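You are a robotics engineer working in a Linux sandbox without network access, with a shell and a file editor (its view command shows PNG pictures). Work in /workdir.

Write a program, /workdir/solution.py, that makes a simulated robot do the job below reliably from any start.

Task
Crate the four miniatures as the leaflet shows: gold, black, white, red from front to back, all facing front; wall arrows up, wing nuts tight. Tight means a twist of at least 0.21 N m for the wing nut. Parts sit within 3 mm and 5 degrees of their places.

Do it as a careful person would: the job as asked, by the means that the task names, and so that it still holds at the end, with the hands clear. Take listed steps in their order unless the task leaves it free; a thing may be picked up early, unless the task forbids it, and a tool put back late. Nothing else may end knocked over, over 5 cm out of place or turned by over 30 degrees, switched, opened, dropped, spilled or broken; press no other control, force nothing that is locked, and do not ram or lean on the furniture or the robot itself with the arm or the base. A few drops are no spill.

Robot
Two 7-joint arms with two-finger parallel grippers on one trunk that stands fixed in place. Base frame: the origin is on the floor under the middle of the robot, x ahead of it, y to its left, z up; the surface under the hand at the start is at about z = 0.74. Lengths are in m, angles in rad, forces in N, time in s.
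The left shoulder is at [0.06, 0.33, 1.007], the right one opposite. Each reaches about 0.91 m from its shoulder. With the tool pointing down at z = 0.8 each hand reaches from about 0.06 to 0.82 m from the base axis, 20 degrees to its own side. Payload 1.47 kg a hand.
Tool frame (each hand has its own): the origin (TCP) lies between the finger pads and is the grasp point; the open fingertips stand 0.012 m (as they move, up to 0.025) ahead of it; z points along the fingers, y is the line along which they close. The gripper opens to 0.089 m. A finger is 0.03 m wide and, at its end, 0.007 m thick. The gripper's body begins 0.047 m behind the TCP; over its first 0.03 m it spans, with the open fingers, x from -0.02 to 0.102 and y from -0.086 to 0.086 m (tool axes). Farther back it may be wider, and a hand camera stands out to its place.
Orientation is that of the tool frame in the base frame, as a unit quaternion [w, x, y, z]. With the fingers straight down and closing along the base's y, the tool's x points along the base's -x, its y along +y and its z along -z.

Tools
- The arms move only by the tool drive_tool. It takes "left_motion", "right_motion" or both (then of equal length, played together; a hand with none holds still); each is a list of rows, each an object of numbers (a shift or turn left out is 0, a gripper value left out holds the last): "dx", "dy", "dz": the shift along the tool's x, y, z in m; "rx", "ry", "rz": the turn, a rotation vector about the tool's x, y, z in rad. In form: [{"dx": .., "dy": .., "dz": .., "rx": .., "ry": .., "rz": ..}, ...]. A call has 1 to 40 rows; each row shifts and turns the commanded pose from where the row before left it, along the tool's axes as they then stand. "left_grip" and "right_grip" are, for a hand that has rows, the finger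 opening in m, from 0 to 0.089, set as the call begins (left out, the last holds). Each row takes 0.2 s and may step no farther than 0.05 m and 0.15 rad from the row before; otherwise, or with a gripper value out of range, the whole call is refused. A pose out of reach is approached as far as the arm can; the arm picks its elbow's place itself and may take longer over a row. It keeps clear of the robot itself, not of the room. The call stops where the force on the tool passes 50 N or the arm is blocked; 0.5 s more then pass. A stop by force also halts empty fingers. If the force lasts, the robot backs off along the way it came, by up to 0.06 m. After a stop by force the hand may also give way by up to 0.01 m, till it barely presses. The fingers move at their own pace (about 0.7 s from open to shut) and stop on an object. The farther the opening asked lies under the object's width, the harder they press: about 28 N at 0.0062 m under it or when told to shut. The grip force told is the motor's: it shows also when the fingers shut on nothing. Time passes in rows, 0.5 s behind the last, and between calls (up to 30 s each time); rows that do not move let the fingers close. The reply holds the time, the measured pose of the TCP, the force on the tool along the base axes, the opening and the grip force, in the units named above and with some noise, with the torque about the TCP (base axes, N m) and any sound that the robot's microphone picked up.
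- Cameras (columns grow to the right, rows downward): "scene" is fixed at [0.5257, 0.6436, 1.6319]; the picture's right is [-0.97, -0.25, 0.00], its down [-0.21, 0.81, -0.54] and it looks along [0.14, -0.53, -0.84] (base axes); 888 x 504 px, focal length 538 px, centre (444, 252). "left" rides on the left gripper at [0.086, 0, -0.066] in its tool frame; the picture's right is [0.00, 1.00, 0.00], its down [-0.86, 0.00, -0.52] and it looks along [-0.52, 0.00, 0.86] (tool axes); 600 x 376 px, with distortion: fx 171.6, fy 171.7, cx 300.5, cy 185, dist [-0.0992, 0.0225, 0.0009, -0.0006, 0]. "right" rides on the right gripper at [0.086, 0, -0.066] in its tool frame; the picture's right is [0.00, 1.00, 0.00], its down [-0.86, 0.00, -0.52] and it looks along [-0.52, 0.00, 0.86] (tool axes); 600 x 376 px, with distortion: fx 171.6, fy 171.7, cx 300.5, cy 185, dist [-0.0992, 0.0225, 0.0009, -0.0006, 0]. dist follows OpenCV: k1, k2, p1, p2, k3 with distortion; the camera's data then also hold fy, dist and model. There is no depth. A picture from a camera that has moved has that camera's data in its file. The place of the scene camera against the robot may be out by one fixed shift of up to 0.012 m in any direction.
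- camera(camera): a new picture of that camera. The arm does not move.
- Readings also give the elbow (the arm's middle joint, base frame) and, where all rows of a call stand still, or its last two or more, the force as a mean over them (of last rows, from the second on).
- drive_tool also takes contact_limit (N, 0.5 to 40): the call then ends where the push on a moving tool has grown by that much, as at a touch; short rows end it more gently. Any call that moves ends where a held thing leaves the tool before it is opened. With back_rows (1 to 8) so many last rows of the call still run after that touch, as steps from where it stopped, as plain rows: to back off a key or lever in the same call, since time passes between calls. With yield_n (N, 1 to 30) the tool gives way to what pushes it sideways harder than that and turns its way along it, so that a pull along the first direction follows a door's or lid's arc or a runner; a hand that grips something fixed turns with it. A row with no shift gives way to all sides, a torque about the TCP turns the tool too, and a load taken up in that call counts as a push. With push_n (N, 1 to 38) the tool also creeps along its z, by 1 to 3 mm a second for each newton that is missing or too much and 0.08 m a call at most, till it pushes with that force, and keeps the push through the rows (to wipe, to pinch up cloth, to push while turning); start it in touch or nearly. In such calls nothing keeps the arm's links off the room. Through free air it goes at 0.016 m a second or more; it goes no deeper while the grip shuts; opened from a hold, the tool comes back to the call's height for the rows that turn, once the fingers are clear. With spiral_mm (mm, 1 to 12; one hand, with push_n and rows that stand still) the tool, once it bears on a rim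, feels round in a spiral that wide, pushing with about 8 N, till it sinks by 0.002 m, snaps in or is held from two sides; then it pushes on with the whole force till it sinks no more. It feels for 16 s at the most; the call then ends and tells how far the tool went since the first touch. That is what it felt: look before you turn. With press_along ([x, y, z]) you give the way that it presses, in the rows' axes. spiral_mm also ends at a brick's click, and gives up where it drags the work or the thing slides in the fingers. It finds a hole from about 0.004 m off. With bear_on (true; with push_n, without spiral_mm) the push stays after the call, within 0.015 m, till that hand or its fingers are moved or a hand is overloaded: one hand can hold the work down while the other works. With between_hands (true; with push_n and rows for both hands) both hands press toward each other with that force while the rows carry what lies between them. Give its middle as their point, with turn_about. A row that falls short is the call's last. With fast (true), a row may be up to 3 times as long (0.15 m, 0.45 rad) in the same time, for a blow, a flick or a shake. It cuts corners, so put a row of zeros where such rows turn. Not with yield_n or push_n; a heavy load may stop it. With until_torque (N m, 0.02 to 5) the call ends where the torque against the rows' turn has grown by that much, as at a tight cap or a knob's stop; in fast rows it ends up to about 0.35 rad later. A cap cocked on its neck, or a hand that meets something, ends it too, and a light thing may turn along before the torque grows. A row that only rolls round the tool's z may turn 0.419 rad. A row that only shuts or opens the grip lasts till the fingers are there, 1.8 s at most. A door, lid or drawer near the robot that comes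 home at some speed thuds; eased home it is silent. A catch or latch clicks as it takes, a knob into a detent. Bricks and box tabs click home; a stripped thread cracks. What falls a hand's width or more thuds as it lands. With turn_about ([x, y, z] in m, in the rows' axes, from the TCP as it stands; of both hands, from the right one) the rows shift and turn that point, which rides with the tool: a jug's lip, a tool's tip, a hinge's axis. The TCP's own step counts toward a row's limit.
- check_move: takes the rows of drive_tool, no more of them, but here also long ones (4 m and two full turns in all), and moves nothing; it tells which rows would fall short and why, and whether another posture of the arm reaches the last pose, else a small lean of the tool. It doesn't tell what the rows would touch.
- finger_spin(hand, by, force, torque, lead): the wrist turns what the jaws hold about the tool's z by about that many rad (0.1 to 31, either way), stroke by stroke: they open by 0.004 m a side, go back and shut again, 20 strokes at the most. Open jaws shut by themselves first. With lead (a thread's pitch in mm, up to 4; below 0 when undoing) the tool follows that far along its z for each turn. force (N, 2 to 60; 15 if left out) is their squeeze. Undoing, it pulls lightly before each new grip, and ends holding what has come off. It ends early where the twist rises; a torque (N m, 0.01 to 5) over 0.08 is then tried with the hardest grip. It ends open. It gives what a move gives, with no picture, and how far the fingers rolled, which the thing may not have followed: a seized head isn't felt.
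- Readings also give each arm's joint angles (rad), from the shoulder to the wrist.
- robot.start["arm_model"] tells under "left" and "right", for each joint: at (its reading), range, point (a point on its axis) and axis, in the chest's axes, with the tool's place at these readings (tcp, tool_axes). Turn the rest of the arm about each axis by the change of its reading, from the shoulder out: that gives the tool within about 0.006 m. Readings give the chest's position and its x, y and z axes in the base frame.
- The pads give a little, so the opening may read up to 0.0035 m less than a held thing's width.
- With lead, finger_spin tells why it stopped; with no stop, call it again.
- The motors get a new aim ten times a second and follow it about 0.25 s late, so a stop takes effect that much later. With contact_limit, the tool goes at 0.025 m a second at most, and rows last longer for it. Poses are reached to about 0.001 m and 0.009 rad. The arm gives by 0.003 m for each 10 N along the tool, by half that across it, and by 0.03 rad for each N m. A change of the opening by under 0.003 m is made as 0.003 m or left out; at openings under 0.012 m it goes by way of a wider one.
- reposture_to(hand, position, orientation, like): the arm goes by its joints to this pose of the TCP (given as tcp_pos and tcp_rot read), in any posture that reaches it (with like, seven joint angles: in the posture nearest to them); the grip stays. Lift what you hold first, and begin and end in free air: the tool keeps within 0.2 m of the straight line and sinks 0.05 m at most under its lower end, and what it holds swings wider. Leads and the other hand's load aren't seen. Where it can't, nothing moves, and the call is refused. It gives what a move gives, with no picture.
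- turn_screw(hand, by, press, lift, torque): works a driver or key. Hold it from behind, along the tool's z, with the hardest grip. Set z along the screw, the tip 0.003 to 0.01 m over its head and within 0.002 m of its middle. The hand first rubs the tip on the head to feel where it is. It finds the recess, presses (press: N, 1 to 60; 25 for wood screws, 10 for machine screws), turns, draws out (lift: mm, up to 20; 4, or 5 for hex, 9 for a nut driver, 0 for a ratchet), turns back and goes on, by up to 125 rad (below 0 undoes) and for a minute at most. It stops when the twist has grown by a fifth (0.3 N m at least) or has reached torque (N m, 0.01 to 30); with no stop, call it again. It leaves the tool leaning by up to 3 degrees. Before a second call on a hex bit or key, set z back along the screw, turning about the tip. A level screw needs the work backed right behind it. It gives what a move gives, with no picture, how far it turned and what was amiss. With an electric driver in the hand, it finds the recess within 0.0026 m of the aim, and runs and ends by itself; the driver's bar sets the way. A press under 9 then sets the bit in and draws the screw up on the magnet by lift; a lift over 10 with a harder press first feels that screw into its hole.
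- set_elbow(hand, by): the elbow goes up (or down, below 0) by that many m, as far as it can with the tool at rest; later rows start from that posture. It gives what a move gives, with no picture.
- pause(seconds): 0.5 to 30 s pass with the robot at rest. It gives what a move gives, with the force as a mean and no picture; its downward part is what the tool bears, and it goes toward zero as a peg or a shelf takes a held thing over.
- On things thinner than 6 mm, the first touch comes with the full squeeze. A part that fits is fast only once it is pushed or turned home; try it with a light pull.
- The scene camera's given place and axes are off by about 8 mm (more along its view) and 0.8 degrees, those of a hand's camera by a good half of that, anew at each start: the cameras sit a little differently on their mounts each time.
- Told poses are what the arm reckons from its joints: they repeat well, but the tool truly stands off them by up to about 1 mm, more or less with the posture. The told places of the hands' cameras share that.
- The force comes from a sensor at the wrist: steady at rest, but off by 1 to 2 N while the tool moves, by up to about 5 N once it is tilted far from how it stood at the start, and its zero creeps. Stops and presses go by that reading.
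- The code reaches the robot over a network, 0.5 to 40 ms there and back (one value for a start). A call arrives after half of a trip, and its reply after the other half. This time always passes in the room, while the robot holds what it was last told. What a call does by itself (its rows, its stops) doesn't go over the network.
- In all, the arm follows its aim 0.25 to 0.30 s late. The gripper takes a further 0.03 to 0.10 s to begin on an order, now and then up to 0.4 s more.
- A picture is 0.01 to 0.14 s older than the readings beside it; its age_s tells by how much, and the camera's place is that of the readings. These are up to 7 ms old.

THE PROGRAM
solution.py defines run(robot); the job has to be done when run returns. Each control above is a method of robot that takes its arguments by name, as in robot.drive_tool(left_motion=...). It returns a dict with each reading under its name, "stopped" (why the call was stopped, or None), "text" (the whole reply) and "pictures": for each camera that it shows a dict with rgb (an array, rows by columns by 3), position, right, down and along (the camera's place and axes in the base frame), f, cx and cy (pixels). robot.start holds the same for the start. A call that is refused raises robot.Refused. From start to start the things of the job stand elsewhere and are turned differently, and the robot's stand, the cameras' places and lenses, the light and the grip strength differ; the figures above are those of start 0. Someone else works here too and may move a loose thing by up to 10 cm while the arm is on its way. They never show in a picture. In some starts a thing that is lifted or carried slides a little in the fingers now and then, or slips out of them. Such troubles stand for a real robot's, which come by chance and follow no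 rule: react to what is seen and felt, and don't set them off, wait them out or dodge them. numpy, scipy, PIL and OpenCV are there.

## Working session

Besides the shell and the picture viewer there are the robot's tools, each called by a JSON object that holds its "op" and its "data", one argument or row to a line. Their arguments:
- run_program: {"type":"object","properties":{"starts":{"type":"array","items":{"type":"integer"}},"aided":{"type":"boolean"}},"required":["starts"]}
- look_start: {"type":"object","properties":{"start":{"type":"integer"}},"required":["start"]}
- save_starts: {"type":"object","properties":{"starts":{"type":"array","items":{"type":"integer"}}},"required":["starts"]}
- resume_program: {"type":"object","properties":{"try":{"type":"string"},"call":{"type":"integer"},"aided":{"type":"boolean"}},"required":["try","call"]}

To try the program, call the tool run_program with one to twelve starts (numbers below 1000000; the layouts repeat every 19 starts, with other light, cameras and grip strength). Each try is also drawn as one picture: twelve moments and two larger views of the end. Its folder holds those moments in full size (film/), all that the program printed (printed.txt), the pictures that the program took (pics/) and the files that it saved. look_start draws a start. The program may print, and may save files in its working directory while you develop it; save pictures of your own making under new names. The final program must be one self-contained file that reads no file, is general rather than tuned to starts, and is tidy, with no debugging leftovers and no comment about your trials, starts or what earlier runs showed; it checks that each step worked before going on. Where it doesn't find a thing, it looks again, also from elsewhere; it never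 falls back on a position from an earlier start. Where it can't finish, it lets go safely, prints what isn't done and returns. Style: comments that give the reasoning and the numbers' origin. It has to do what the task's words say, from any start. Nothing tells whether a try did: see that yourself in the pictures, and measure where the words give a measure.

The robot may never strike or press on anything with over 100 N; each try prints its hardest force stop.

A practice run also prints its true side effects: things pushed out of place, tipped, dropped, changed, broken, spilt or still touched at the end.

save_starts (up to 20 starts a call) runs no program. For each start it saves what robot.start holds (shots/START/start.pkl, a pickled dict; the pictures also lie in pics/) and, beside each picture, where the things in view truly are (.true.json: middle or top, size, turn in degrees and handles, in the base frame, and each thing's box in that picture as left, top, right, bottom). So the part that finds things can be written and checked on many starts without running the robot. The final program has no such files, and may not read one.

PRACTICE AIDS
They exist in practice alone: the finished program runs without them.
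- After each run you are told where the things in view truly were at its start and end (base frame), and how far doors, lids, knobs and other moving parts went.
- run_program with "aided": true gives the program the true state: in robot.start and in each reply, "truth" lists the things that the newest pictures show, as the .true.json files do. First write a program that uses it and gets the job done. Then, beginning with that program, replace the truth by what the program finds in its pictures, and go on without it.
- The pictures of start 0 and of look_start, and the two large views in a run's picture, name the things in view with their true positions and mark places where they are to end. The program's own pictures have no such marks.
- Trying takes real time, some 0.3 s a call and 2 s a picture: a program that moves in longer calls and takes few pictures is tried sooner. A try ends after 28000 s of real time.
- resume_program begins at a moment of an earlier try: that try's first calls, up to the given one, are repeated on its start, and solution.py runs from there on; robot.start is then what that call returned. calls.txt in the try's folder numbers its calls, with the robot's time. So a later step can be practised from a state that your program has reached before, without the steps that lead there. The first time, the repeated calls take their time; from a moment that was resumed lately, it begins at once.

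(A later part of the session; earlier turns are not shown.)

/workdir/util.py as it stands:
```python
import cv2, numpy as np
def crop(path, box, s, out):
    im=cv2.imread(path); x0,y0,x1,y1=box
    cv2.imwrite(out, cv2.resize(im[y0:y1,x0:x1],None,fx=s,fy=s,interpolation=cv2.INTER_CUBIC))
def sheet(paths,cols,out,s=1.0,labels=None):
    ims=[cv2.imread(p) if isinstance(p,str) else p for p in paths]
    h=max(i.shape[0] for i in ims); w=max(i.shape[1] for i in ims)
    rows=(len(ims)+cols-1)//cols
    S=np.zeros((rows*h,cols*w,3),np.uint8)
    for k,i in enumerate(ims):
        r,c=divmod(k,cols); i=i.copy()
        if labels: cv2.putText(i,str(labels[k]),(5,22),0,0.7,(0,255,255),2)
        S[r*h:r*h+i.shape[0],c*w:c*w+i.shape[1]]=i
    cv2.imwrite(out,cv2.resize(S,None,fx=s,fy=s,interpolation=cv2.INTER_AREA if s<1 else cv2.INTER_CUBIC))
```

```bash
cd /workdir && cat src/80_handle.py
```

```text
# ------------------------------------------------------------------ handling parts

# How far over their seats (mm) two kinds of part are let go.  A wall slides home in its grooves;
# any lower, the opening finger would shove the miniatures.  A nut slips down to where its thread takes.
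LET_GO = collections.defaultdict(float, wall=9.0, nut=6.0)
# How far over its seat each kind of part first meets what guides it, in mm.
ENTRY = {"black comb": 5, "miniature": 16, "blue comb": 14, "wall": POST_TOP - FLOOR,
         "lid": STUD_TOP - POST_TOP, "batten": STUD_TOP - POST_TOP - LID_THICK,
         "nut": STUD_TOP - POST_TOP - LID_THICK - BATTEN_THICK}
# How far a fit may move the crate between two looks, a part in its seat, one in the fingers,
# and the camera of the watching arm, which truly stands up to 1 mm off its readings.
NUDGED = (0.003, 0.003, 0.001, 0.002, 0.002, 0.02)
SEATED = (0.002, 0.002, 0.002, 0.02, 0.02, 0.02)
GRIPPED = np.array((0.003, 0.0002, 0.003, 0.003, 0.04, 0.003))      # in the tool's axes
ASKEW = (0.001, 0.001, 0.001, 0.004, 0.004, 0.004)
# Aims (mm) for a part that catches on the rim of its seat; the errors of sight stay under 1.5 mm.
FEELS = [(0, 0), (0, 0)] + [(r * np.cos(a), r * np.sin(a)) for r in (0.8, 1.5) for a in np.arange(6) * 2.4 + r]


def gripping(arm, part):
    """Whether the shut jaws stand as wide as the part.  The pads give by 3.5 mm, foam by 9 mm more."""
    width, give = part.move.hold.width, 0.014 if "comb" in part.kind else 0.004
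    return max(width - give, 0.0012) < arm.opening < width + 0.0025


def between_pads(pose, hold):
    """A part's pose on the tool as the pads allow it: centred and in line with them, but slid and swung at will."""
    return nudge(as_six(pose @ hold.pose) * (1, 0, 1, 0, 1, 0)) @ inverse(hold.pose)


class Handler(Cell):
    """Takes parts up and sets them down."""

    def watch(self, worker, way, point):
        """Brings the idle arm to look on from the side: a hand's own camera sees a flat part
        only edge on, and can't tell how it has swung or slid between the pads."""
        lowest = worker.linkage.solve(way.poses[0], way.angles)
        theirs = np.vstack([worker.hull(angles) for angles in (worker.angles, lowest) if angles is not None])
        for angles in itertools.islice(self.room.watch_postures(worker.other, point, theirs), 4):
            if self.swing(worker.other, angles):
                break
        note('   watch', not worker.other.parked, worker.other.pose[:3, 3] - point)

    def observe(self, arm):
        """The working hand's picture, and the other's if it is looking on."""
        views = [arm.look()]
        if not arm.other.parked:
            views.append(arm.other.look())
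            views[1].watched, views[1].mount = views[0], copy.copy(views[1].mount)
        return views

    def follow_crate(self, views):
        """Measures the crate anew.  A true fit finds 0.7 to 0.85 of its edges, a false one under 0.6."""
        bed(self.crate, self.board)
        free = {self.crate: NUDGED, **{v.mount: ASKEW for v in views if v.watched}}
        before = [thing.pose for thing in free]
        best, poses = 0.5, before
        for yaw, reaches in [(0, (5, 3, 2))] + [(yaw, (14, 9, 5, 3, 2)) for yaw in (0, 3, -3, 6, -6)]:
            self.arrange(free, [before[0] @ turn(z=yaw * DEG)] + before[1:])
            (support, count), = fit(views, [self.crate], free, self.things, reaches)
            if support > best and count > 60:
                best, poses = support, [thing.pose for thing in free]
            if best > 0.65 or count <= 60:
                break
        self.arrange(free, poses)
        note('   crate', '%.2f %d' % (best, count), yaw, as_six(inverse(before[0]) @ self.crate.pose) * 1000, 'views', [v.n for v in views])

    def arrange(self, things=(), poses=()):
        """Gives things these poses; what is packed goes along with the crate."""
        for thing, pose in zip(things, poses):
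            thing.pose = pose
        for part in self.things:
            if part.seat is not None:
                part.pose = self.crate.pose @ part.seat

    def measure(self, part, views):
        """Measures the crate, and against it a part that is held or packed.  False if the part isn't seen."""
        self.follow_crate(views)
        if part.kind == "nut":      # too small, and hidden by the pads; it is judged by feel
            return True
        before, slack = part.pose, np.array(SEATED)
        if part.hand:
            part.pose = between_pads(part.pose, part.move.hold)
            slack = (GRIPPED.reshape(2, 3) @ np.abs(part.pose[:3, :3])).ravel()
        fit(views, [part], {part: slack}, self.things, (8, 5, 3) if part.hand else (4, 2))
        free = {self.crate: np.multiply(NUDGED, 0.5), part: slack / 2, **{v.mount: ASKEW for v in views if v.watched}}
        support, count = fit(views, [self.crate, part], free, self.things, (2, 2))[1]
        seen = support > 0.45 and count > 30
        part.pose = part.pose if seen else before
        part.seat = None if part.hand else inverse(self.crate.pose) @ part.pose
        note('   ', part.kind, '%.2f %d' % (support, count), as_six(part.pose @ part.move.hold.pose if part.hand else part.seat) * 1000)
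        self.arrange()
        return seen

    def check_hold(self, arm):
        if not gripping(arm, arm.held):
            raise Trouble(f"the {arm.held.kind} has left the fingers")

    def confirm(self, part, views):
        """Measures a part anew where it lies.  False if it isn't there."""
        if part.seat is not None:
            self.measure(part, views)
            return True
        before = part.pose
        slack = IN_RACK if part.kind in ("miniature", "wall") else slack_at_rest(part, self.board)
        (support, count), = fit(views, [part], {part: slack}, self.things, (4, 3, 2) if part.kind == "nut" else (8, 5, 3, 2))
        note('   confirm', '%.2f %d' % (support, count), as_six(inverse(before) @ part.pose) * 1000, 'views', [v.n for v in views])
        if support < 0.35 or count < 20:
            part.pose = before
        if part.kind == "nut":
            bed(part, self.board)
        return support >= 0.35 or count < 20

    def grasp(self, part, move):
        """Shuts the fingers on a part."""
        arm, way, part.move = move.arm, move.source, move
        arm.grip(way.opening)
        self.go(arm, way.angles)
        # A last look from 60 mm up, in case someone has moved the part.
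        arm.move(*way.poses[:2:-1])
        if self.confirm(part, [arm.look()]):
            tool = part.pose @ move.hold.pose
            arm.move(shift(z=0.04) @ tool)
            # A lying nut's lower wing may touch the ground, so the fingers feel for that and stay just over it.
            feel = 2.5 * MM * (part.kind == "nut" and part.pose[2, 2] < 0.7)
            if arm.move(shift(z=6 * MM) @ tool, step=5 * MM, contact_limit=6):
                if not arm.move(shift(z=-feel) @ tool, step=MM, contact_limit=4) and feel:
                    note('   ground', (arm.pose[:3, 3] - tool[:3, 3]) * 1000, arm.read('contact_force'))
                    arm.move(shift(z=MM) @ arm.aim)
            note('   down', as_six(inverse(tool) @ arm.pose) * 1000, arm.read('contact_force'), arm.reply['stopped'], 'q3 %.2f' % arm.angles[2])
            if arm.pose[2, 3] < tool[2, 3] + 3 * MM:
                arm.grip(0)
                note('   shut %.1f' % (arm.opening * 1000), arm.read('contact_force'), arm.read('gripper_force'))
                if gripping(arm, part):
                    return
                arm.grip(way.opening)
        arm.move(shift(z=way.poses[3][2, 3] - arm.aim[2, 3]) @ arm.aim, *way.poses[3:])
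        raise Missing(part)

    def pick(self, part, move):
        arm = move.arm
        self.grasp(part, move)
        part.origin = part.pose
        part.pose = between_pads(inverse(arm.pose) @ part.pose, move.hold)
        arm.held, part.hand, part.seat = part, arm.hand, None
        if "comb" in part.kind and move.hold.width == 26 * MM:
            part.shape = comb_shape(part.kind, round(arm.opening / MM + 0.5))
        if arm.move(shift(z=0.025) @ arm.aim, step=6 * MM):
            arm.move(*move.source.poses[3:], step=0.015)
        self.check_hold(arm)

    def release(self, arm, opening):
        part = arm.held
        part.pose, part.shape, part.hand, arm.held = arm.pose @ part.pose, SHAPES[part.kind], None, None
        arm.grip(opening)
        note('   open', arm.read('contact_force'))
        arm.move(shift(z=0.02) @ arm.aim, step=5 * MM)

    def lower(self, arm, tool, entry, beyond=4 * MM):
        """Lowers the tool by feel to a pose and a little beyond.  Returns how far above the pose it ended.
        A stop takes effect 0.25 s late, so the rows are short wherever a touch is likely."""
        rest = arm.read("contact_force")
        legs = [(entry - 4 * MM, MM), (3 * MM, 4 * MM)] if entry > 0.01 else []
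        legs, eased = legs + [(-beyond, MM)], 0
        while legs and eased < 6:
            height, step = legs[0]
            if arm.move(shift(z=height) @ tool, step=step, contact_limit=4):
                legs.pop(0)
                continue
            aside = (arm.read("contact_force") - rest) * (1, 1, 0)
            note('   stop', (arm.pose[:3, 3] - tool[:3, 3]) * 1000, arm.read('contact_force') - rest)
            if np.linalg.norm(aside) < 1.5:
                break
            # It binds in its guides: give way to that, at the arm's 0.15 mm for each newton and a little more.
            tool, eased = shift(*0.25 * MM * aside) @ tool, eased + 1
        note('   lowered', (arm.pose[:3, 3] - tool[:3, 3]) * 1000, arm.read('contact_force') - rest, 'q3 %.2f' % arm.angles[2])
        return arm.pose[2, 3] - tool[2, 3]

    def set_down(self, arm, goal, way):
        """Sets the held part down on the board."""
        part = arm.held
        self.go(arm, way.angles)
        arm.move(*way.poses[:1:-1])
        self.check_hold(arm)
        tool = goal @ inverse(part.pose)
        if arm.move(shift(z=6 * MM) @ tool, step=4 * MM, contact_limit=4):
            self.lower(arm, tool, 0)
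        self.release(arm, way.opening)
        part.vague = part.kind == "nut"
        arm.move(*way.poses[2:])

    def allowance(self, kind, seat):
        """The seat, moved as the parts under it have settled within their play."""
        if kind == "miniature":
            (y0, x0), (y1, x1) = sorted(tuple(t.seat[1::-1, 3]) for t in self.parts("black comb", True))
            return shift((x0 + x1) / 2) @ seat @ turn(z=-(x1 - x0) / (y1 - y0))
        if kind == "blue comb":
            tops = [apply(t.seat, [(-seat[1, 3], 0, FRAME_HEIGHT * MM)])[0, 0] for t in self.parts("miniature", True)]
            return shift(np.mean(tops)) @ seat
        return seat

    def insert(self, part, move, seat):
        """Brings the held part into a seat (crate's frame), down to where it is let go."""
        arm, way, entry = move.arm, move.target, (ENTRY[part.kind] - LET_GO[part.kind]) * MM
        self.go(arm, way.angles)
        self.check_hold(arm)
        if part.kind != "nut":
            self.watch(arm, way, apply(move.goal, (0, 0, entry)))
        self.measure(part, self.observe(arm))
        for feel in FEELS:
            def aim():
                place = shift(*np.array(feel) * MM, LET_GO[part.kind] * MM) @ self.allowance(part.kind, seat)
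                return self.crate.pose @ place @ inverse(part.pose)

            above = [pose for pose in way.poses[::-1] if arm.aim[2, 3] > pose[2, 3] > aim()[2, 3] + entry + 0.03]
            arm.move(*above, shift(z=entry + 8 * MM) @ aim(), step=0.015)
            self.check_hold(arm)
            self.measure(part, self.observe(arm))
            tool = arm.centre(shift(z=entry + 3 * MM) @ aim()) @ aim()
            if self.lower(arm, tool, entry, 0 if part.kind == "wall" else 4 * MM) < min(3 * MM, 0.6 * entry):
                note('   feel', feel)
                return
            arm.move(shift(z=tool[2, 3] + entry + 6 * MM - arm.aim[2, 3]) @ arm.aim, step=8 * MM)
        arm.move(*[pose for pose in way.poses if pose[2, 3] > arm.aim[2, 3]])
        raise Trouble(f"the {part.kind} doesn't go in")

    def leave(self, part, move):
        """Lets go of a part in its seat and measures how it sits."""
        arm, way = move.arm, move.target
        self.release(arm, way.opening)
        arm.move(*way.poses[2:])
        part.seat = inverse(self.crate.pose) @ shift(z=-LET_GO[part.kind] * MM) @ part.pose
        self.measure(part, self.observe(arm))

    def drag(self, part, goal):
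        """Slides the crate over the mat to a pose, held by one of its own parts."""
        move = self.room.best_move(part, part.pose, [goal @ part.seat])
        if not move:
            raise Trouble("the crate can't be slid")
        arm = move.arm
        self.grasp(part, move)
        # Loaded, it slides at 6 N; much more means that something is in its way.
        start, slide = arm.pose, goal @ inverse(self.crate.pose)
        arm.move(flat(*slide[:2, 3], 0, yaw_of(slide)) @ arm.aim, step=4 * MM, contact_limit=15)
        note('   dragged', as_six(slide) * 1000, (arm.pose[:3, 3] - start[:3, 3]) * 1000, arm.read('contact_force'), arm.read('moment'), arm.opening, arm.reply['stopped'])
        self.arrange([self.crate], [arm.pose @ inverse(start) @ self.crate.pose])
        arm.grip(move.target.opening)
        arm.move(shift(z=0.05) @ arm.aim, step=0.01)
        arm.move(*move.target.poses[3:])
        self.follow_crate([arm.look()])


# ------------------------------------------------------------------ screwing a nut down

# Open by 19 mm, the fingers make a fork that clears the nut's body by 3 mm a side and meets the wings
# after 0.55 rad.  The fingertips go in at 4 mm over the batten, and back over the wings at 29 mm.
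FORK, PLAY, FORK_LOW, FORK_HIGH = 0.019, 0.55, 4.0, 29.0
# A stroke runs this far to each side of the middle of the wrist's range, which leaves 1.1 rad for tightening.
STROKE = (np.pi + PLAY) / 2
# Torques in N m: a nut runs at 0.03; the task asks 0.21, and the reading is good to about 0.03.
SNUG, TIGHT = 0.1, 0.3


class Fastener(Handler):
    def spanner(self, arm, nut, height, roll):
        """The upright tool over a nut's stud; at roll 0 the wrist is in the middle of its range."""
        stud = apply(self.crate.pose, nut.seat[:3, 3])
        x, y, _ = stud - arm.linkage.shoulder
        return pointing_down(stud + (0, 0, height * MM + tip_reach(FORK)), np.arctan2(y, x) - roll)

    def roll_of(self, arm, nut, pose):
        return wrap(yaw_of(self.spanner(arm, nut, 0, 0)) - yaw_of(pose))

    def start_thread(self, arm, nut, seat):
        """A third of a turn under a light push (1 mm of the arm's give is 3 N) makes the thread take."""
        # The nut has found the stud better than the camera could.
        nut.seat = shift(*apply(inverse(self.crate.pose) @ arm.pose, nut.pose[:3, 3])[:2], seat[2, 3])
        arm.move(shift(z=-MM) @ arm.aim)
        arm.roll(min(2.1, 2.8 - self.roll_of(arm, nut, arm.aim)), 0.2, until_torque=2 * SNUG)
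        note('   started', arm.pose[:3, 3] * 1000, arm.read('contact_force'), arm.read('moment'), arm.opening, arm.reply['stopped'])
        self.release(arm, FORK)
        self.mark_wings(nut, arm.aim)

    def mark_wings(self, nut, pose):
        nut.seat = flat(*nut.seat[:3, 3], yaw_of(inverse(self.crate.pose) @ pose))
        self.arrange()

    def engage(self, arm, nut):
        """Winds the wrist back over the wings and lowers the fork round them.  Returns the roll."""
        for error in (0, 0.5, -0.5, 1.0, -1.0, 1.5):
            roll = (self.roll_of(arm, nut, nut.pose) + error + 2.4) % np.pi - 2.4
            now = self.roll_of(arm, nut, arm.aim)
            arm.move(self.spanner(arm, nut, FORK_HIGH, now))
            arm.roll(roll - now)
            if abs(arm.angles[2]) > 0.5:
                # The elbow has drifted.  The swing that sets it upright dips by about 12 mm on its way.
                high = self.spanner(arm, nut, FORK_HIGH + 30, roll)
                angles = arm.linkage.solve(high)
                note('   elbow', arm.angles, angles)
                if angles is not None and arm.move(high):
                    arm.swing(angles)
                arm.move(self.spanner(arm, nut, FORK_HIGH, roll))
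            if arm.move(self.spanner(arm, nut, FORK_LOW, roll), step=5 * MM, contact_limit=4):
                return roll
            note('   fork blocked', arm.pose[:3, 3] * 1000 - nut.pose[:3, 3] * 1000, arm.read('contact_force'), error)
        raise Trouble("the fingers don't go round the nut")

    def screw_down(self, nut):
        """Half a turn a stroke till the nut is snug, which takes six turns; then it is tightened."""
        arm = nut.move.arm
        if np.linalg.norm(arm.pose[:3, 3] - nut.middle) > 0.04:
            arm.grip(FORK)
            self.go(arm, nut.move.target.angles)
            self.follow_crate([arm.look()])
        while nut.turns < 10:
            roll = self.engage(arm, nut)
            idle = arm.read("moment")[2]
            ran = arm.roll(STROKE - roll, until_torque=SNUG)
            end = self.roll_of(arm, nut, arm.aim)
            nut.turns += max(end - PLAY - roll, 0.1) / (2 * np.pi)
            self.mark_wings(nut, arm.aim @ turn(z=-PLAY))
            note('   stroke %.2f' % nut.turns, 'roll %.2f %.2f' % (roll, end), arm.pose[:3, 3] * 1000, arm.read('contact_force'), arm.read('moment'), arm.opening, 'q3 %.2f' % arm.angles[2], ran)
            if not ran and self.tighten(arm, nut, idle):
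                note('   TIGHT after %.2f turns' % nut.turns)
                arm.move(shift(z=0.05) @ arm.aim)
                return
        raise Trouble("the nut doesn't take on its thread")

    def tighten(self, arm, nut, idle):
        """Open jaws would be prised apart, so they shut on the nut's body, and the wings come to bear on the pads.
        The torque is read at rest after each small step; it rises by 5 N m a rad at the most."""
        arm.roll(-0.3)
        arm.grip(0)
        torque, steps = 0.0, 0
        while torque < TIGHT and self.roll_of(arm, nut, arm.aim) < 2.85 and steps < 30:
            arm.roll(np.clip((TIGHT + 0.04 - torque) / 5, 0.015, 0.06))
            torque, steps = arm.read("moment")[2] - idle, steps + 1
        note('   torque %.2f' % torque, 'idle', idle, 'steps', steps, 'roll %.3f' % self.roll_of(arm, nut, arm.pose), arm.read('contact_force'), arm.opening)
        # Across the shut pads the wings stand 0.3 rad behind.
        self.mark_wings(nut, arm.aim @ turn(z=-0.3))
        arm.roll(-0.1)
        arm.grip(FORK)
        arm.roll(-0.2)
        return torque >= TIGHT
```

```bash
cd /workdir && cat src/90_pack.py src/x14.py src/x_dev.py build.sh lg.sh sub.py t15.py t23.py
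```

```text
# ------------------------------------------------------------------ the job

def seat_at(x, y, z, yaw=0):
    return flat(x * MM, y * MM, z * MM, yaw * DEG)


Step = collections.namedtuple("Step", "kind colour seat")
# The leaflet's steps; the front is the robot's side.  The nuts go on crosswise.
LEAFLET = ([Step("black comb", None, seat_at(0, CHANNEL * side, FLOOR)) for side in (1, -1)]
           + [Step("miniature", colour, seat_at(x, 0, FLOOR + COMB_BACK, -90))
              for colour, x in zip(("red", "white", "black", "gold"), SLOTS[::-1])]
           + [Step("blue comb", None, seat_at(0, CHANNEL * side, FLOOR + 2 * COMB_BACK + FRAME_HEIGHT - 24))
              for side in (1, -1)]
           + [Step("wall", None, seat_at(GROOVE * x, GROOVE * y, FLOOR, 90 * x))
              for x, y in ((-1, 0), (1, 0), (0, -1), (0, 1))]
           + [Step("lid", None, seat_at(0, 0, POST_TOP))]
           + [Step("batten", None, seat_at(0, STUD * side, POST_TOP + LID_THICK)) for side in (1, -1)]
           + [Step("nut", None, seat_at(STUD * x, STUD * y, POST_TOP + LID_THICK + BATTEN_THICK))
              for x, y in ((-1, -1), (1, 1), (-1, 1), (1, -1))])


class Packer(Fastener):
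    def __init__(self, robot):
        super().__init__(robot)
        self.done = []

    def variants(self, step):
        """The poses that count as a step's seat."""
        return [step.seat @ turn(z=yaw * DEG) for yaw in range(0, 360, {"miniature": 360, "nut": 90}.get(step.kind, 180))]

    def plan(self, part, pose, step):
        """The move that takes a part from a pose to a step's seat, or None.  A nut needs an upright hand."""
        goals = [shift(z=LET_GO[step.kind] * MM) @ self.crate.pose @ seat for seat in self.variants(step)]
        return self.room.best_move(part, pose, goals, 0.1 if step.kind == "nut" else np.inf)

    def misplaced(self, part, seat):
        """How far a part's middle is from that of a seat (crate's frame), and the angle between them."""
        middle = shift(*part.shape.bounds.mean(0))
        return gap(self.crate.pose @ seat @ middle, part.pose @ middle)

    def free_spots(self, part, zone):
        """Upright poses on the mat, well clear of all else and of a zone; first those that both arms reach easily."""
        others = [t for t in self.things if t not in (part, self.board) and t.hand is None] + [zone]
        racks = Thing("racks", self.board.pose, Shape([box((-140, 140), (140, 400), (0, 20), drawn=False)]))
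        spots = [self.board.pose @ flat(x * MM, y * MM, 0, yaw * DEG)
                 for x in range(-140, 141, 20) for y in range(-400, 141, 10) for yaw in (0, 90)[:1 + (part.kind != "nut")]]
        # A nut needs room for a slanting hand; long parts are laid close by the crate, to leave that room.
        room, beside = (0.04, 0.22) if part.kind == "nut" else (0.02, 0.1)
        spots.sort(key=lambda spot: np.hypot((spot[0, 3] - 0.44) / 2, spot[1, 3] - self.crate.pose[1, 3] + beside))
        given = []
        for spot in spots:
            skin = apply(spot, part.shape.skin)
            if ((np.abs(apply(inverse(self.board.pose), skin)[:, :2]) / MM < MAT).all()
                    and all(np.abs(spot - earlier).max() > 0.025 for earlier in given)
                    and all(t.shape.clearance(apply(inverse(t.pose), skin), 0.05).min() > (0.001 if t is zone else room)
                            for t in others + [racks])):
                given.append(spot)
                yield spot

    def surroundings(self, pull=0.0):
        """The zone round the crate, as it stands and drawn nearer, into which the gripper can't reach down:
        its body is 52 mm wide to each side."""
        reach = 88 + 52
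        return Thing("zone", self.crate.pose, Shape([box((-reach - pull / MM, reach), (-reach, reach), (-20, 60), drawn=False)]))

    def set_aside(self, parts, zone, step=None):
        """Stands one of the parts upright on a free spot from which it can go to its seat.  If none can be
        stood up from where it lies, one is first laid down elsewhere with its top toward the robot.
        Returns the part that was moved, or None."""
        for upright, part in [(True, p) for p in parts] + [(False, p) for p in parts if abs(p.pose[2, 1]) > 0.7]:
            spots = (spot for spot in itertools.islice(self.free_spots(part, zone), 30)
                     if step is None or self.plan(part, spot, step))
            side = np.round(part.pose[2, 1])
            if not upright:
                rest, yaws = resting(part.kind, 90 * side)[0], side * np.array((-90, -45, -135, 180, 0))
            elif part.kind == "nut" and side:
                # Quite upright, it would have the fingers in the mat; from a tilt of 20 degrees it rights itself.
                rest, yaws = shift(z=4.5 * MM) @ turn(x=20 * DEG * side), side * np.array((90, 45, 135, 0, 180, -90))
            else:
                rest, yaws = np.eye(4), (0, 180, 90, -90) if part.kind == "nut" else (0, 180)
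            goals = [spot @ turn(z=yaw * DEG) @ rest for spot in itertools.islice(spots, 4 if step else 12) for yaw in yaws]
            move = self.room.best_move(part, part.pose, goals)
            if move:
                note('ASIDE', part.kind, upright, move.arm.hand, 'cost %.1f' % move.hold.cost, 'from', part.middle * 1000, 'to', move.goal[:3, 3] * 1000)
                self.pick(part, move)
                self.set_down(move.arm, move.goal, move.target)
                return part
        note('NO ASIDE', parts[0].kind, [p.middle * 1000 for p in parts])
        return None

    def pull_needed(self):
        """How much nearer the crate has to come for an upright hand to reach all studs."""
        def reached(pull):
            # 60 mm over the stud and 15 mm farther out leave room for the approach.
            studs = apply(shift(0.015 - pull) @ self.crate.pose, [(STUD * x * MM, STUD * y * MM, 0.24) for x, y in CORNERS])
            return all(any(arm.linkage.may_reach(pointing_down(stud, 0)) for arm in self.arms) for stud in studs)

        return next(filter(reached, np.arange(0, 0.12, 0.01)), 0.12)

    def make_room(self):
        """Clears away what is in the crate's path, and what its contents would put out of the gripper's reach."""
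        zone = self.surroundings(self.pull_needed())
        note('PULL', self.pull_needed())
        for part in self.parts("batten") + self.parts("nut"):
            if zone.shape.clearance(apply(inverse(zone.pose) @ part.pose, part.shape.skin)).min() < -0.012:
                if part.vague:
                    self.look_closer(part)
                self.set_aside([part], zone)

    def draw_near(self):
        if self.pull_needed():
            self.drag(self.parts("wall", True)[0], shift(-self.pull_needed()) @ self.crate.pose)

    def push_home(self, home):
        """Slides the shut crate back to where it stood, by the lid's handle."""
        self.follow_crate(self.look_at(self.nearer_arm(self.crate.middle), self.crate.middle, 0.26, 0))
        for _ in range(2):
            distance, angle = gap(self.crate.pose, home)
            note('HOME', as_six(inverse(home) @ self.crate.pose) * 1000)
            if distance > 2 * MM or angle > 1.2 * DEG:
                self.drag(self.parts("lid", True)[0], home)

    def choose(self, step):
        """A part for a step, and the move that takes it there.  One that sits badly in this seat comes first."""
        for _ in range(4):
            parts = [part for part in self.parts(step.kind) if part.colour == step.colour]
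            parts = [part for part in parts if self.misplaced(part, step.seat)[0] < 0.03] or parts
            if not parts:
                raise Trouble(f"no {step.kind} is left to be found")
            for part in parts:
                if part.vague:
                    self.look_closer(part)
                move = self.plan(part, part.pose, step)
                if move:
                    return part, move
            if self.set_aside(parts, self.surroundings(), step) is None:
                break
        raise Trouble(f"no {step.kind} can be brought to its place")

    def sits_well(self, part, seat):
        """The task allows 3 mm and 5 degrees; a measurement is good to about 0.7 mm and 1 degree."""
        distance, angle = self.misplaced(part, seat)
        note('   PLACED', part.kind, 'off %.1f mm %.1f deg' % (distance * 1000, angle / DEG), part.middle * 1000)
        return distance < 2.5 * MM and angle < 4 * DEG

    def install(self, step):
        """Puts a part in a step's seat, and returns it."""
        part, move = self.choose(step)
        note('MOVE', step.kind, step.colour, move.arm.hand, 'cost %.1f' % move.hold.cost, 'lean %d' % np.degrees(np.arccos(-move.hold.pose[2, 2])), 'open %.3f %.3f' % (move.source.opening, move.target.opening), len(move.source.poses), len(move.target.poses), 'from', part.middle * 1000)
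        seat = inverse(self.crate.pose) @ shift(z=-LET_GO[step.kind] * MM) @ move.goal
        self.pick(part, move)
        self.insert(part, move, seat)
        if step.kind == "nut":
            self.start_thread(move.arm, part, seat)
            return part
        self.leave(part, move)
        if not self.sits_well(part, seat):
            # One pair of pictures can mislead; two more from other sides decide.
            self.measure(part, [view for yaw in (60, -60) for view in self.look_at(move.arm, part.middle, 0.22, yaw)])
            if not self.sits_well(part, seat):
                part.seat = None
                raise Trouble(f"the {part.kind} sits badly")
        return part

    def recover(self, trouble):
        """Empties the hands, and finds what has gone astray."""
        for arm in self.arms:
            part = arm.held
            if part and gripping(arm, part):
                self.set_down(arm, part.origin, part.move.source)
            elif part:
                part.pose, part.shape, part.hand, arm.held = part.origin, SHAPES[part.kind], None, None
                trouble = Missing(part)
        if isinstance(trouble, Missing):
            self.seek(trouble.part)

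    def persist(self, action, *arguments):
        """Tries something up to five times."""
        trouble = None
        for _ in range(5):
            try:
                self.recover(trouble)
                return action(*arguments)
            except Trouble as new:
                trouble = new
                note('TROUBLE', new, [a.reply['stopped'] for a in self.arms], [a.opening for a in self.arms])
        raise trouble

    def pack(self):
        self.survey()
        home = self.crate.pose
        note('SAVE', 'survey')
        for number, step in enumerate(LEAFLET):
            if number in (2, 8):        # before the first miniature, and before the first wall
                self.persist(self.make_room)
            if number == 9:
                self.persist(self.draw_near)
            part = self.persist(self.install, step)
            if step.kind == "nut":
                self.persist(self.screw_down, part)
            self.done.append(step)
            note('SAVE', 'step%d' % number)
        self.persist(self.push_home, home)

    def withdraw(self):
        """Puts down whatever is still held, and takes both hands clear."""
        for action in [lambda: self.recover(None)] + [functools.partial(self.go, arm, arm.park) for arm in self.arms]:
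            try:
                action()
            except (Trouble, self.robot.Refused) as trouble:
                print(f"While withdrawing: {trouble}.")


def run(robot):
    packer = Packer(robot)
    note('CELL', packer)
    try:
        packer.pack()
        print("The crate is packed and shut.")
    except (Trouble, robot.Refused) as trouble:
        left = collections.Counter(step.kind for step in LEAFLET[len(packer.done):])
        print(f"Stopped, as {trouble}.  Not done:", ", ".join(f"{count} x {kind}" for kind, count in left.items()) or "sliding the crate back")
    packer.withdraw()
    note('SAVE', 'end')
_run=run
def run(robot):
    try: _run(robot)
    except Exception: note(traceback.format_exc()); save(_CELL[0],'end')
_survey=Cell.survey
def _s(c):
    _survey(c)
    if c.board.pose[0,3]<0.45:
        for y in (-0.1,0.05,0.2,0.35): note('leaflet',[v.n for v in c.look_at(c.left if y>0 else c.right,apply(c.board.pose,(0.25,y,0.08)),0.17,0)])
Cell.survey=_s

# ---- dev only
import pickle,time,os,traceback
np.set_printoptions(precision=2,suppress=True,linewidth=200)
_T0=time.process_time(); _CELL=[None]; VIEWS=[]
def note(*a):
    if a[0]=='CELL': _CELL[0]=a[1]; return
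    if a[0]=='SAVE': save(_CELL[0],a[1])
    c=_CELL[0]; t=max(x.reply['time'] for x in c.arms) if c else 0
    with open('log.txt','a') as f: print('%6.1f cpu%5.1f'%(t,time.process_time()-_T0),*a,file=f)
_view=Arm.view
def _v(self,picture):
    v=_view(self,picture); v.n=len(VIEWS); c=_CELL[0]
    e=dict(tag='',h=self.hand,rgb=v.rgb.astype(np.uint8),tool=v.tool,focal=v.focal,centre=v.centre,lens=v.lens,opening=self.opening,time=self.reply['time'])
    VIEWS.append(e); os.makedirs('views',exist_ok=True); pickle.dump(e,open('views/%03d.pkl'%v.n,'wb')); return v
Arm.view=_v
def state(c): return dict(things=[dict(kind=t.kind,pose=t.pose,hand=t.hand,colour=t.colour,seat=t.seat,vague=t.vague,origin=t.origin) for t in c.things],mounts={a.hand:(a.mount.pose,a.mount.colour) for a in c.arms},edges=c.edges,offsets={a.hand:a.offset for a in c.arms},n=len(VIEWS))
def save(c,name): pickle.dump(state(c),open(name+'.pkl','wb'))
def restore(c,path):
    s=pickle.load(open(path,'rb')); c.things[:]=[]
    for d in s['things']:
        t=Thing(d['kind'],d['pose']); t.hand,t.colour,t.seat=d['hand'],d['colour'],d['seat']; t.vague=d.get('vague',t.vague); t.origin=d.get('origin'); c.things.append(t)
    c.board,c.crate=[[t for t in c.things if t.kind==k][0] for k in('board','crate')]
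    c.edges=s['edges']; c.room.furnish(c.board,*c.edges)
    for a in c.arms:
        a.mount.pose,a.mount.colour=s['mounts'][a.hand]; a.offset=s['offsets'][a.hand]; a.aim=a.pose
        a.held=next((t for t in c.things if t.hand==a.hand),None)
#!/bin/bash
# ./build.sh [extra dev file]: concatenates the final sources (plus dev hooks and a dev file) into solution.py
cd /workdir; if [ -n "$1" ]; then cat src/[1-9][0-9]_*.py src/x_dev.py $1 > solution.py; else cat src/[1-9][0-9]_*.py > solution.py; fi; python -m py_compile solution.py
#!/bin/bash
# lg.sh RUN PATTERN N [width]: log from first match on
awk "/$2/{f=1} f" runs/$1/log.txt | sed 's/cpu *[0-9.]*//; s/array//g; s/  */ /g; s/stopped in row/STOP/' | cut -c1-${4:-150} | head -${3:-30}
def sub(path,a,b,cnt=1):
    path='/workdir/src/'+path; s=open(path).read(); assert s.count(a)>=1,(path,a); open(path,'w').write(s.replace(a,b,cnt))
# offline planning test: t15.py RUNDIR... (uses survey.pkl)
from t14 import *
exec(open('src/x_dev.py').read().replace("with open('log.txt','a') as f: print(","print(").replace(",file=f)",")").replace("Arm.view=_v",""))
import dev; dev.note=lambda *a: print(*a) if a[0][0]!=' ' and a[0] not in('SAVE','HOME') and (V or a[0]!='MOVE') else None
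V=os.environ.get('V')
def cell(i,path):
    r=R(); r.start=pickle.load(open('shots/%d/start.pkl'%(i%19),'rb')); c=Packer(r); restore(c,path); return c
class Dry(Packer):
    def pick(s,p,m): s.p=p; p.move=m
    def set_down(s,arm,goal,way): s.p.pose=goal if abs(goal[2,2]-.94)>.02 else flat(*goal[:2,3],s.board.pose[2,3],yaw_of(goal))
    def look_closer(s,p): p.vague=False; bed(p,s.board)
    def leave(s,*a): pass
    def survey(s): pass
    def look_at(s,*a): return []
    def follow_crate(s,*a): pass
    def start_thread(s,*a): pass
    def screw_down(s,p): pass
    def persist(s,f,*a): return f(*a)
    def insert(s,p,m,seat):
        a=m.arm; a.held=p; p.hand=a.hand; p.pose=inverse(m.hold.pose)
        low=a.linkage.solve(m.target.poses[0],m.target.angles); th=np.vstack([a.hull(m.target.angles),a.hull(low)]); pt=apply(m.goal,(0,0,(ENTRY[p.kind]-LET_GO[p.kind])*MM))
        for q in itertools.islice(s.room.watch_postures(a.other,pt,th),4):
            r=s.room.route(a.other,a.other.park,q,[(gripper_shape(.04),np.eye(4))],a.hull(m.target.angles))
            if r: break
        else: p.kind=='nut' or print('   NO WATCH',p.kind)
        a.held=p.hand=None; p.seat=seat; s.arrange()
    def drag(s,p,g):
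        m=s.room.best_move(p,p.pose,[g@p.seat]); print('   drag',m and (m.arm.hand,m.hold.cost,m.source.opening,len(m.source.poses),len(m.target.poses))); s.arrange([s.crate],[g])
if __name__=='__main__':
  for d in sys.argv[1:]:
    c=cell(int(d.split('start')[1]),d+'/survey.pkl'); c.__class__=Dry; print('layout',d); t0=time.time()
    for t in c.things:
        if t.kind in GRIPS or t.kind=='crate': bed(t,c.board)
    try: c.pack()
    except Exception as e: print('  FAIL',len(c.done),repr(e) if isinstance(e,Trouble) else traceback.format_exc()[-300:])
    print('cpu %.0f'%(time.time()-t0))
from dev import *
def loadrun(d,name='survey',upto=None):
    s=pickle.load(open(d+'/%s.pkl'%name,'rb')); M={h:Thing('mount',s['mounts'][h][0]) for h in s['mounts']}
    for h in M: M[h].colour=s['mounts'][h][1]
    T=[]
    for e in s['things']:
        t=Thing(e['kind'],e['pose']); t.hand,t.colour,t.seat=e['hand'],e['colour'],e['seat']; T.append(t)
    def view(n):
        e=pickle.load(open('%s/views/%03d.pkl'%(d,n),'rb')); v=mkview(e,M[e['h']]); v.n=n; return v
    return s,M,T,view
if __name__=='__main__':
  for d in sorted(glob.glob('runs/022_*')):
    s,M,T,view=loadrun(d); V=[view(n) for n in range(2,14)]
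    B,C=[[t for t in T if t.kind==k][0] for k in('board','crate')]
    z0=B.pose[2,3]; out=[]
    for h in ('left','right'):
        W=[v for v in V if v.hand==h]; f0=W[0].focal.copy(); P=[t.pose for t in T]+[M[h].pose]; row=[]
        for k in (0.99,1,1.01):
            for t,p in zip(T+[M[h]],P): t.pose=p
            for v in W: v.focal=f0*k
            sup=fit(W,[C,B]+[v.gripper for v in W],{C:LEVEL,B:LEVEL,M[h]:MOUNT_SLACK},T,(3,2,2))
            row+=['%.1f/%.1f %.3f'%(B.pose[2,3]*1e3-749,C.pose[2,3]*1e3-749,(sup[0][0]+sup[1][0])/2)]
        for t,p in zip(T+[M[h]],P): t.pose=p
        out.append(h[0]+' f%.1f '%f0[0]+' | '.join(row))
    print(d[-2:],'%.1f'%(z0*1e3-749),*out)
```

```bash
cd /workdir; cat dev.py t14.py t17.py t22.py; grep leaflet runs/022_*/log.txt; du -sh runs
```

```text
import pickle,glob,os,sys,time,json
src=''.join(open(f).read() for f in sorted(glob.glob('/workdir/src/[1-9]*_*.py')))
exec(compile(src,'solution','exec'))
from util import sheet
np.set_printoptions(precision=2,suppress=True,linewidth=170)
def cam_pose(p):
    R=np.array([p['right'],p['down'],p['along']],float).T; u,_,vt=np.linalg.svd(R)
    T=np.eye(4); T[:3,:3]=u@vt; T[:3,3]=p['position']; return T
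def tcp_pose(l,h):
    q=l[h+'_tcp_rot']; T=np.eye(4); T[:3,:3]=Rotation.from_quat([*q[1:],q[0]]).as_matrix(); T[:3,3]=l[h+'_tcp_pos']; return T
def bgr(a): return cv2.cvtColor(np.clip(a,0,255).astype(np.uint8),cv2.COLOR_RGB2BGR)
def draw(view,targets,things,s=3,box=None,col=(0,255,255)):
    im=cv2.resize(bgr(view.rgb),None,fx=s,fy=s,interpolation=cv2.INTER_CUBIC)
    for t in targets:
        ch=view.edge_points(t,things); uv=(view.project(apply(view.to_camera(t),t.shape.points[ch]))+.5)*s-.5
        for u in uv: cv2.circle(im,(int(u[0]*16),int(u[1]*16)),int(9*max(1,s/3)),col,-1,cv2.LINE_AA,4)
    if box: im=im[int(box[1]*s):int(box[3]*s),int(box[0]*s):int(box[2]*s)]
    return im
def edge_report(views,thing,things,minn=25,reach=2):
    """per edge: 3D offset (mm) that best explains the residuals"""
    acc={}
    for v in views:
        t=v.gripper if thing is None else thing
        g=Edges(v,t,things,reach)
        if not len(g.points): continue
        e,w,sl,_=g.misfit(1.2); own=sl@v.to_camera(t)[:3,:3]
        for k in np.unique(t.shape.edge[g.chosen]):
            m=t.shape.edge[g.chosen]==k; a=acc.setdefault(k,[np.zeros((3,3)),np.zeros(3),0,0])
            a[0]+=own[m].T@(own[m]*w[m,None]); a[1]+=own[m].T@(e[m]*w[m]); a[2]+=m.sum(); a[3]+=w[m].sum()
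    out=[]
    for k,(H,b,n,w) in sorted(acc.items()):
        if n<minn: continue
        H=H+np.eye(3)*1e6; d=-np.linalg.solve(H,b); P=t.shape.points[t.shape.edge==k]
        out.append((P.mean(0)*1e3,t.shape.along[t.shape.edge==k][0],d*1e3,np.sqrt(np.diag(np.linalg.inv(H)))*1e3,n,w/n))
    return out
RUNS={int(d.split('start')[1])%19:d for d in sorted(glob.glob('/workdir/runs/009_*')+glob.glob('/workdir/runs/010_*')+glob.glob('/workdir/runs/011_*'))}
def mkview(e,mount):
    v=View(dict(rgb=e['rgb'],f=e['focal'][0],fy=e['focal'][1],cx=e['centre'][0]+.5,cy=e['centre'][1]+.5,dist=e['lens']),e['h'],mount,e['tool'],e['opening']); v.tag=e['tag']; return v
def load(i):
    M={h:Thing('mount',TOLD_MOUNT.copy()) for h in ('left','right')}
    return [mkview(e,M[e['h']]) for e in pickle.load(open(RUNS[i]+'/log.pkl','rb'))],M
def truth(i):
    T={}
    for f in glob.glob('/workdir/shots/%d/pics/*.true.json'%i):
        for t in json.load(open(f))['things']: T[(t['name'],tuple(t['centre']))]=t
    return list(T.values())
def true_board(i):
    g=[t for t in truth(i) if t['name'].startswith('gold')][0]; return flat(g['centre'][0]-.04,g['centre'][1]-.185,.749,0)
from dev import *
class R: pass
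def mkarms(i):
    r=R(); r.start=pickle.load(open('shots/%d/start.pkl'%i,'rb')); return [Arm(r,h) for h in('left','right')]
if __name__=='__main__':
  for a in mkarms(0):
    L=a.linkage; print(a.hand,'park',a.park,'hand',L.hand,L.points,L.range.T)
    for lean in(0,30,60):
      for z in (.8,1.):
        for r in np.arange(.9,.5,-.005):
            T=pointing_down((.06+r,L.shoulder[1],z),0,lean*DEG); L.stretch=2
            if L.solve(T) is not None: print(lean,z,round(r,3),np.linalg.norm(T[:3,3]-L.hand*T[:3,2]-L.shoulder)); break
    break
  print([ (k,len(holds(k))) for k in GRIPS],len(gripper_shape(.03).skin),{k:len(s.skin) for k,s in SHAPES.items()})
# show views of a run: python t17.py RUNDIR n[:x0,y0,x1,y1] ...
from dev import *
d=sys.argv[1]; ims=[]
for n in sys.argv[2:]:
    n,*b=n.split(':'); e=pickle.load(open('%s/views/%03d.pkl'%(d,int(n)),'rb')); im=bgr(e['rgb'])
    if b: x0,y0,x1,y1=map(int,b[0].split(',')); im=cv2.resize(im[y0:y1,x0:x1],None,fx=600/(x1-x0),fy=600/(x1-x0),interpolation=cv2.INTER_CUBIC)
    ims.append(im)
sheet(ims,2,'v/a.png',1,[a.split(':')[0] for a in sys.argv[2:]])
# top view of a saved state: t22.py PKL... -> v/a.png
from dev import *
def top(path,extra=()):
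    s=pickle.load(open(path,'rb')) if isinstance(path,str) else path; im=np.full((480,1000,3),255,np.uint8)
    B=[d['pose'] for d in s['things'] if d['kind']=='board'][0]
    col={'board':(170,220,170),'crate':(100,160,210),'black comb':(0,0,0),'blue comb':(220,100,0),'batten':(30,50,120),'lid':(80,170,230),'nut':(200,0,200),'wall':(60,120,160),'miniature':(0,0,220)}
    for d in sorted(s['things'],key=lambda d:d['kind']!='board'):
        for so in SHAPES[d['kind']].solids:
            p=apply(inverse(B)@d['pose'],so.corners)*1e3; h=cv2.convexHull(np.int32(np.c_[450-p[:,1],230-p[:,0]]))
            cv2.fillConvexPoly(im,h,col[d['kind']]); cv2.polylines(im,[h],True,(60,60,60),1)
    return im
if __name__=='__main__': sheet([top(p) for p in sys.argv[1:]],2,'v/a.png',0.7,[p.split('/')[1] for p in sys.argv[1:]])
runs/022_start43/log.txt:  64.6 cpu 19.4 leaflet [16]
runs/022_start43/log.txt:  68.5 cpu 19.5 leaflet [17]
runs/022_start43/log.txt:  69.9 cpu 19.6 leaflet [18]
runs/022_start43/log.txt:  74.3 cpu 19.6 leaflet [19]
2.9G	runs
```

```bash
cd /workdir && python t17.py runs/022_start43 16 17 18 19; df -h /workdir | tail -1
```

```text
/dev/vda        252G  4.4G   77G   6% /
```

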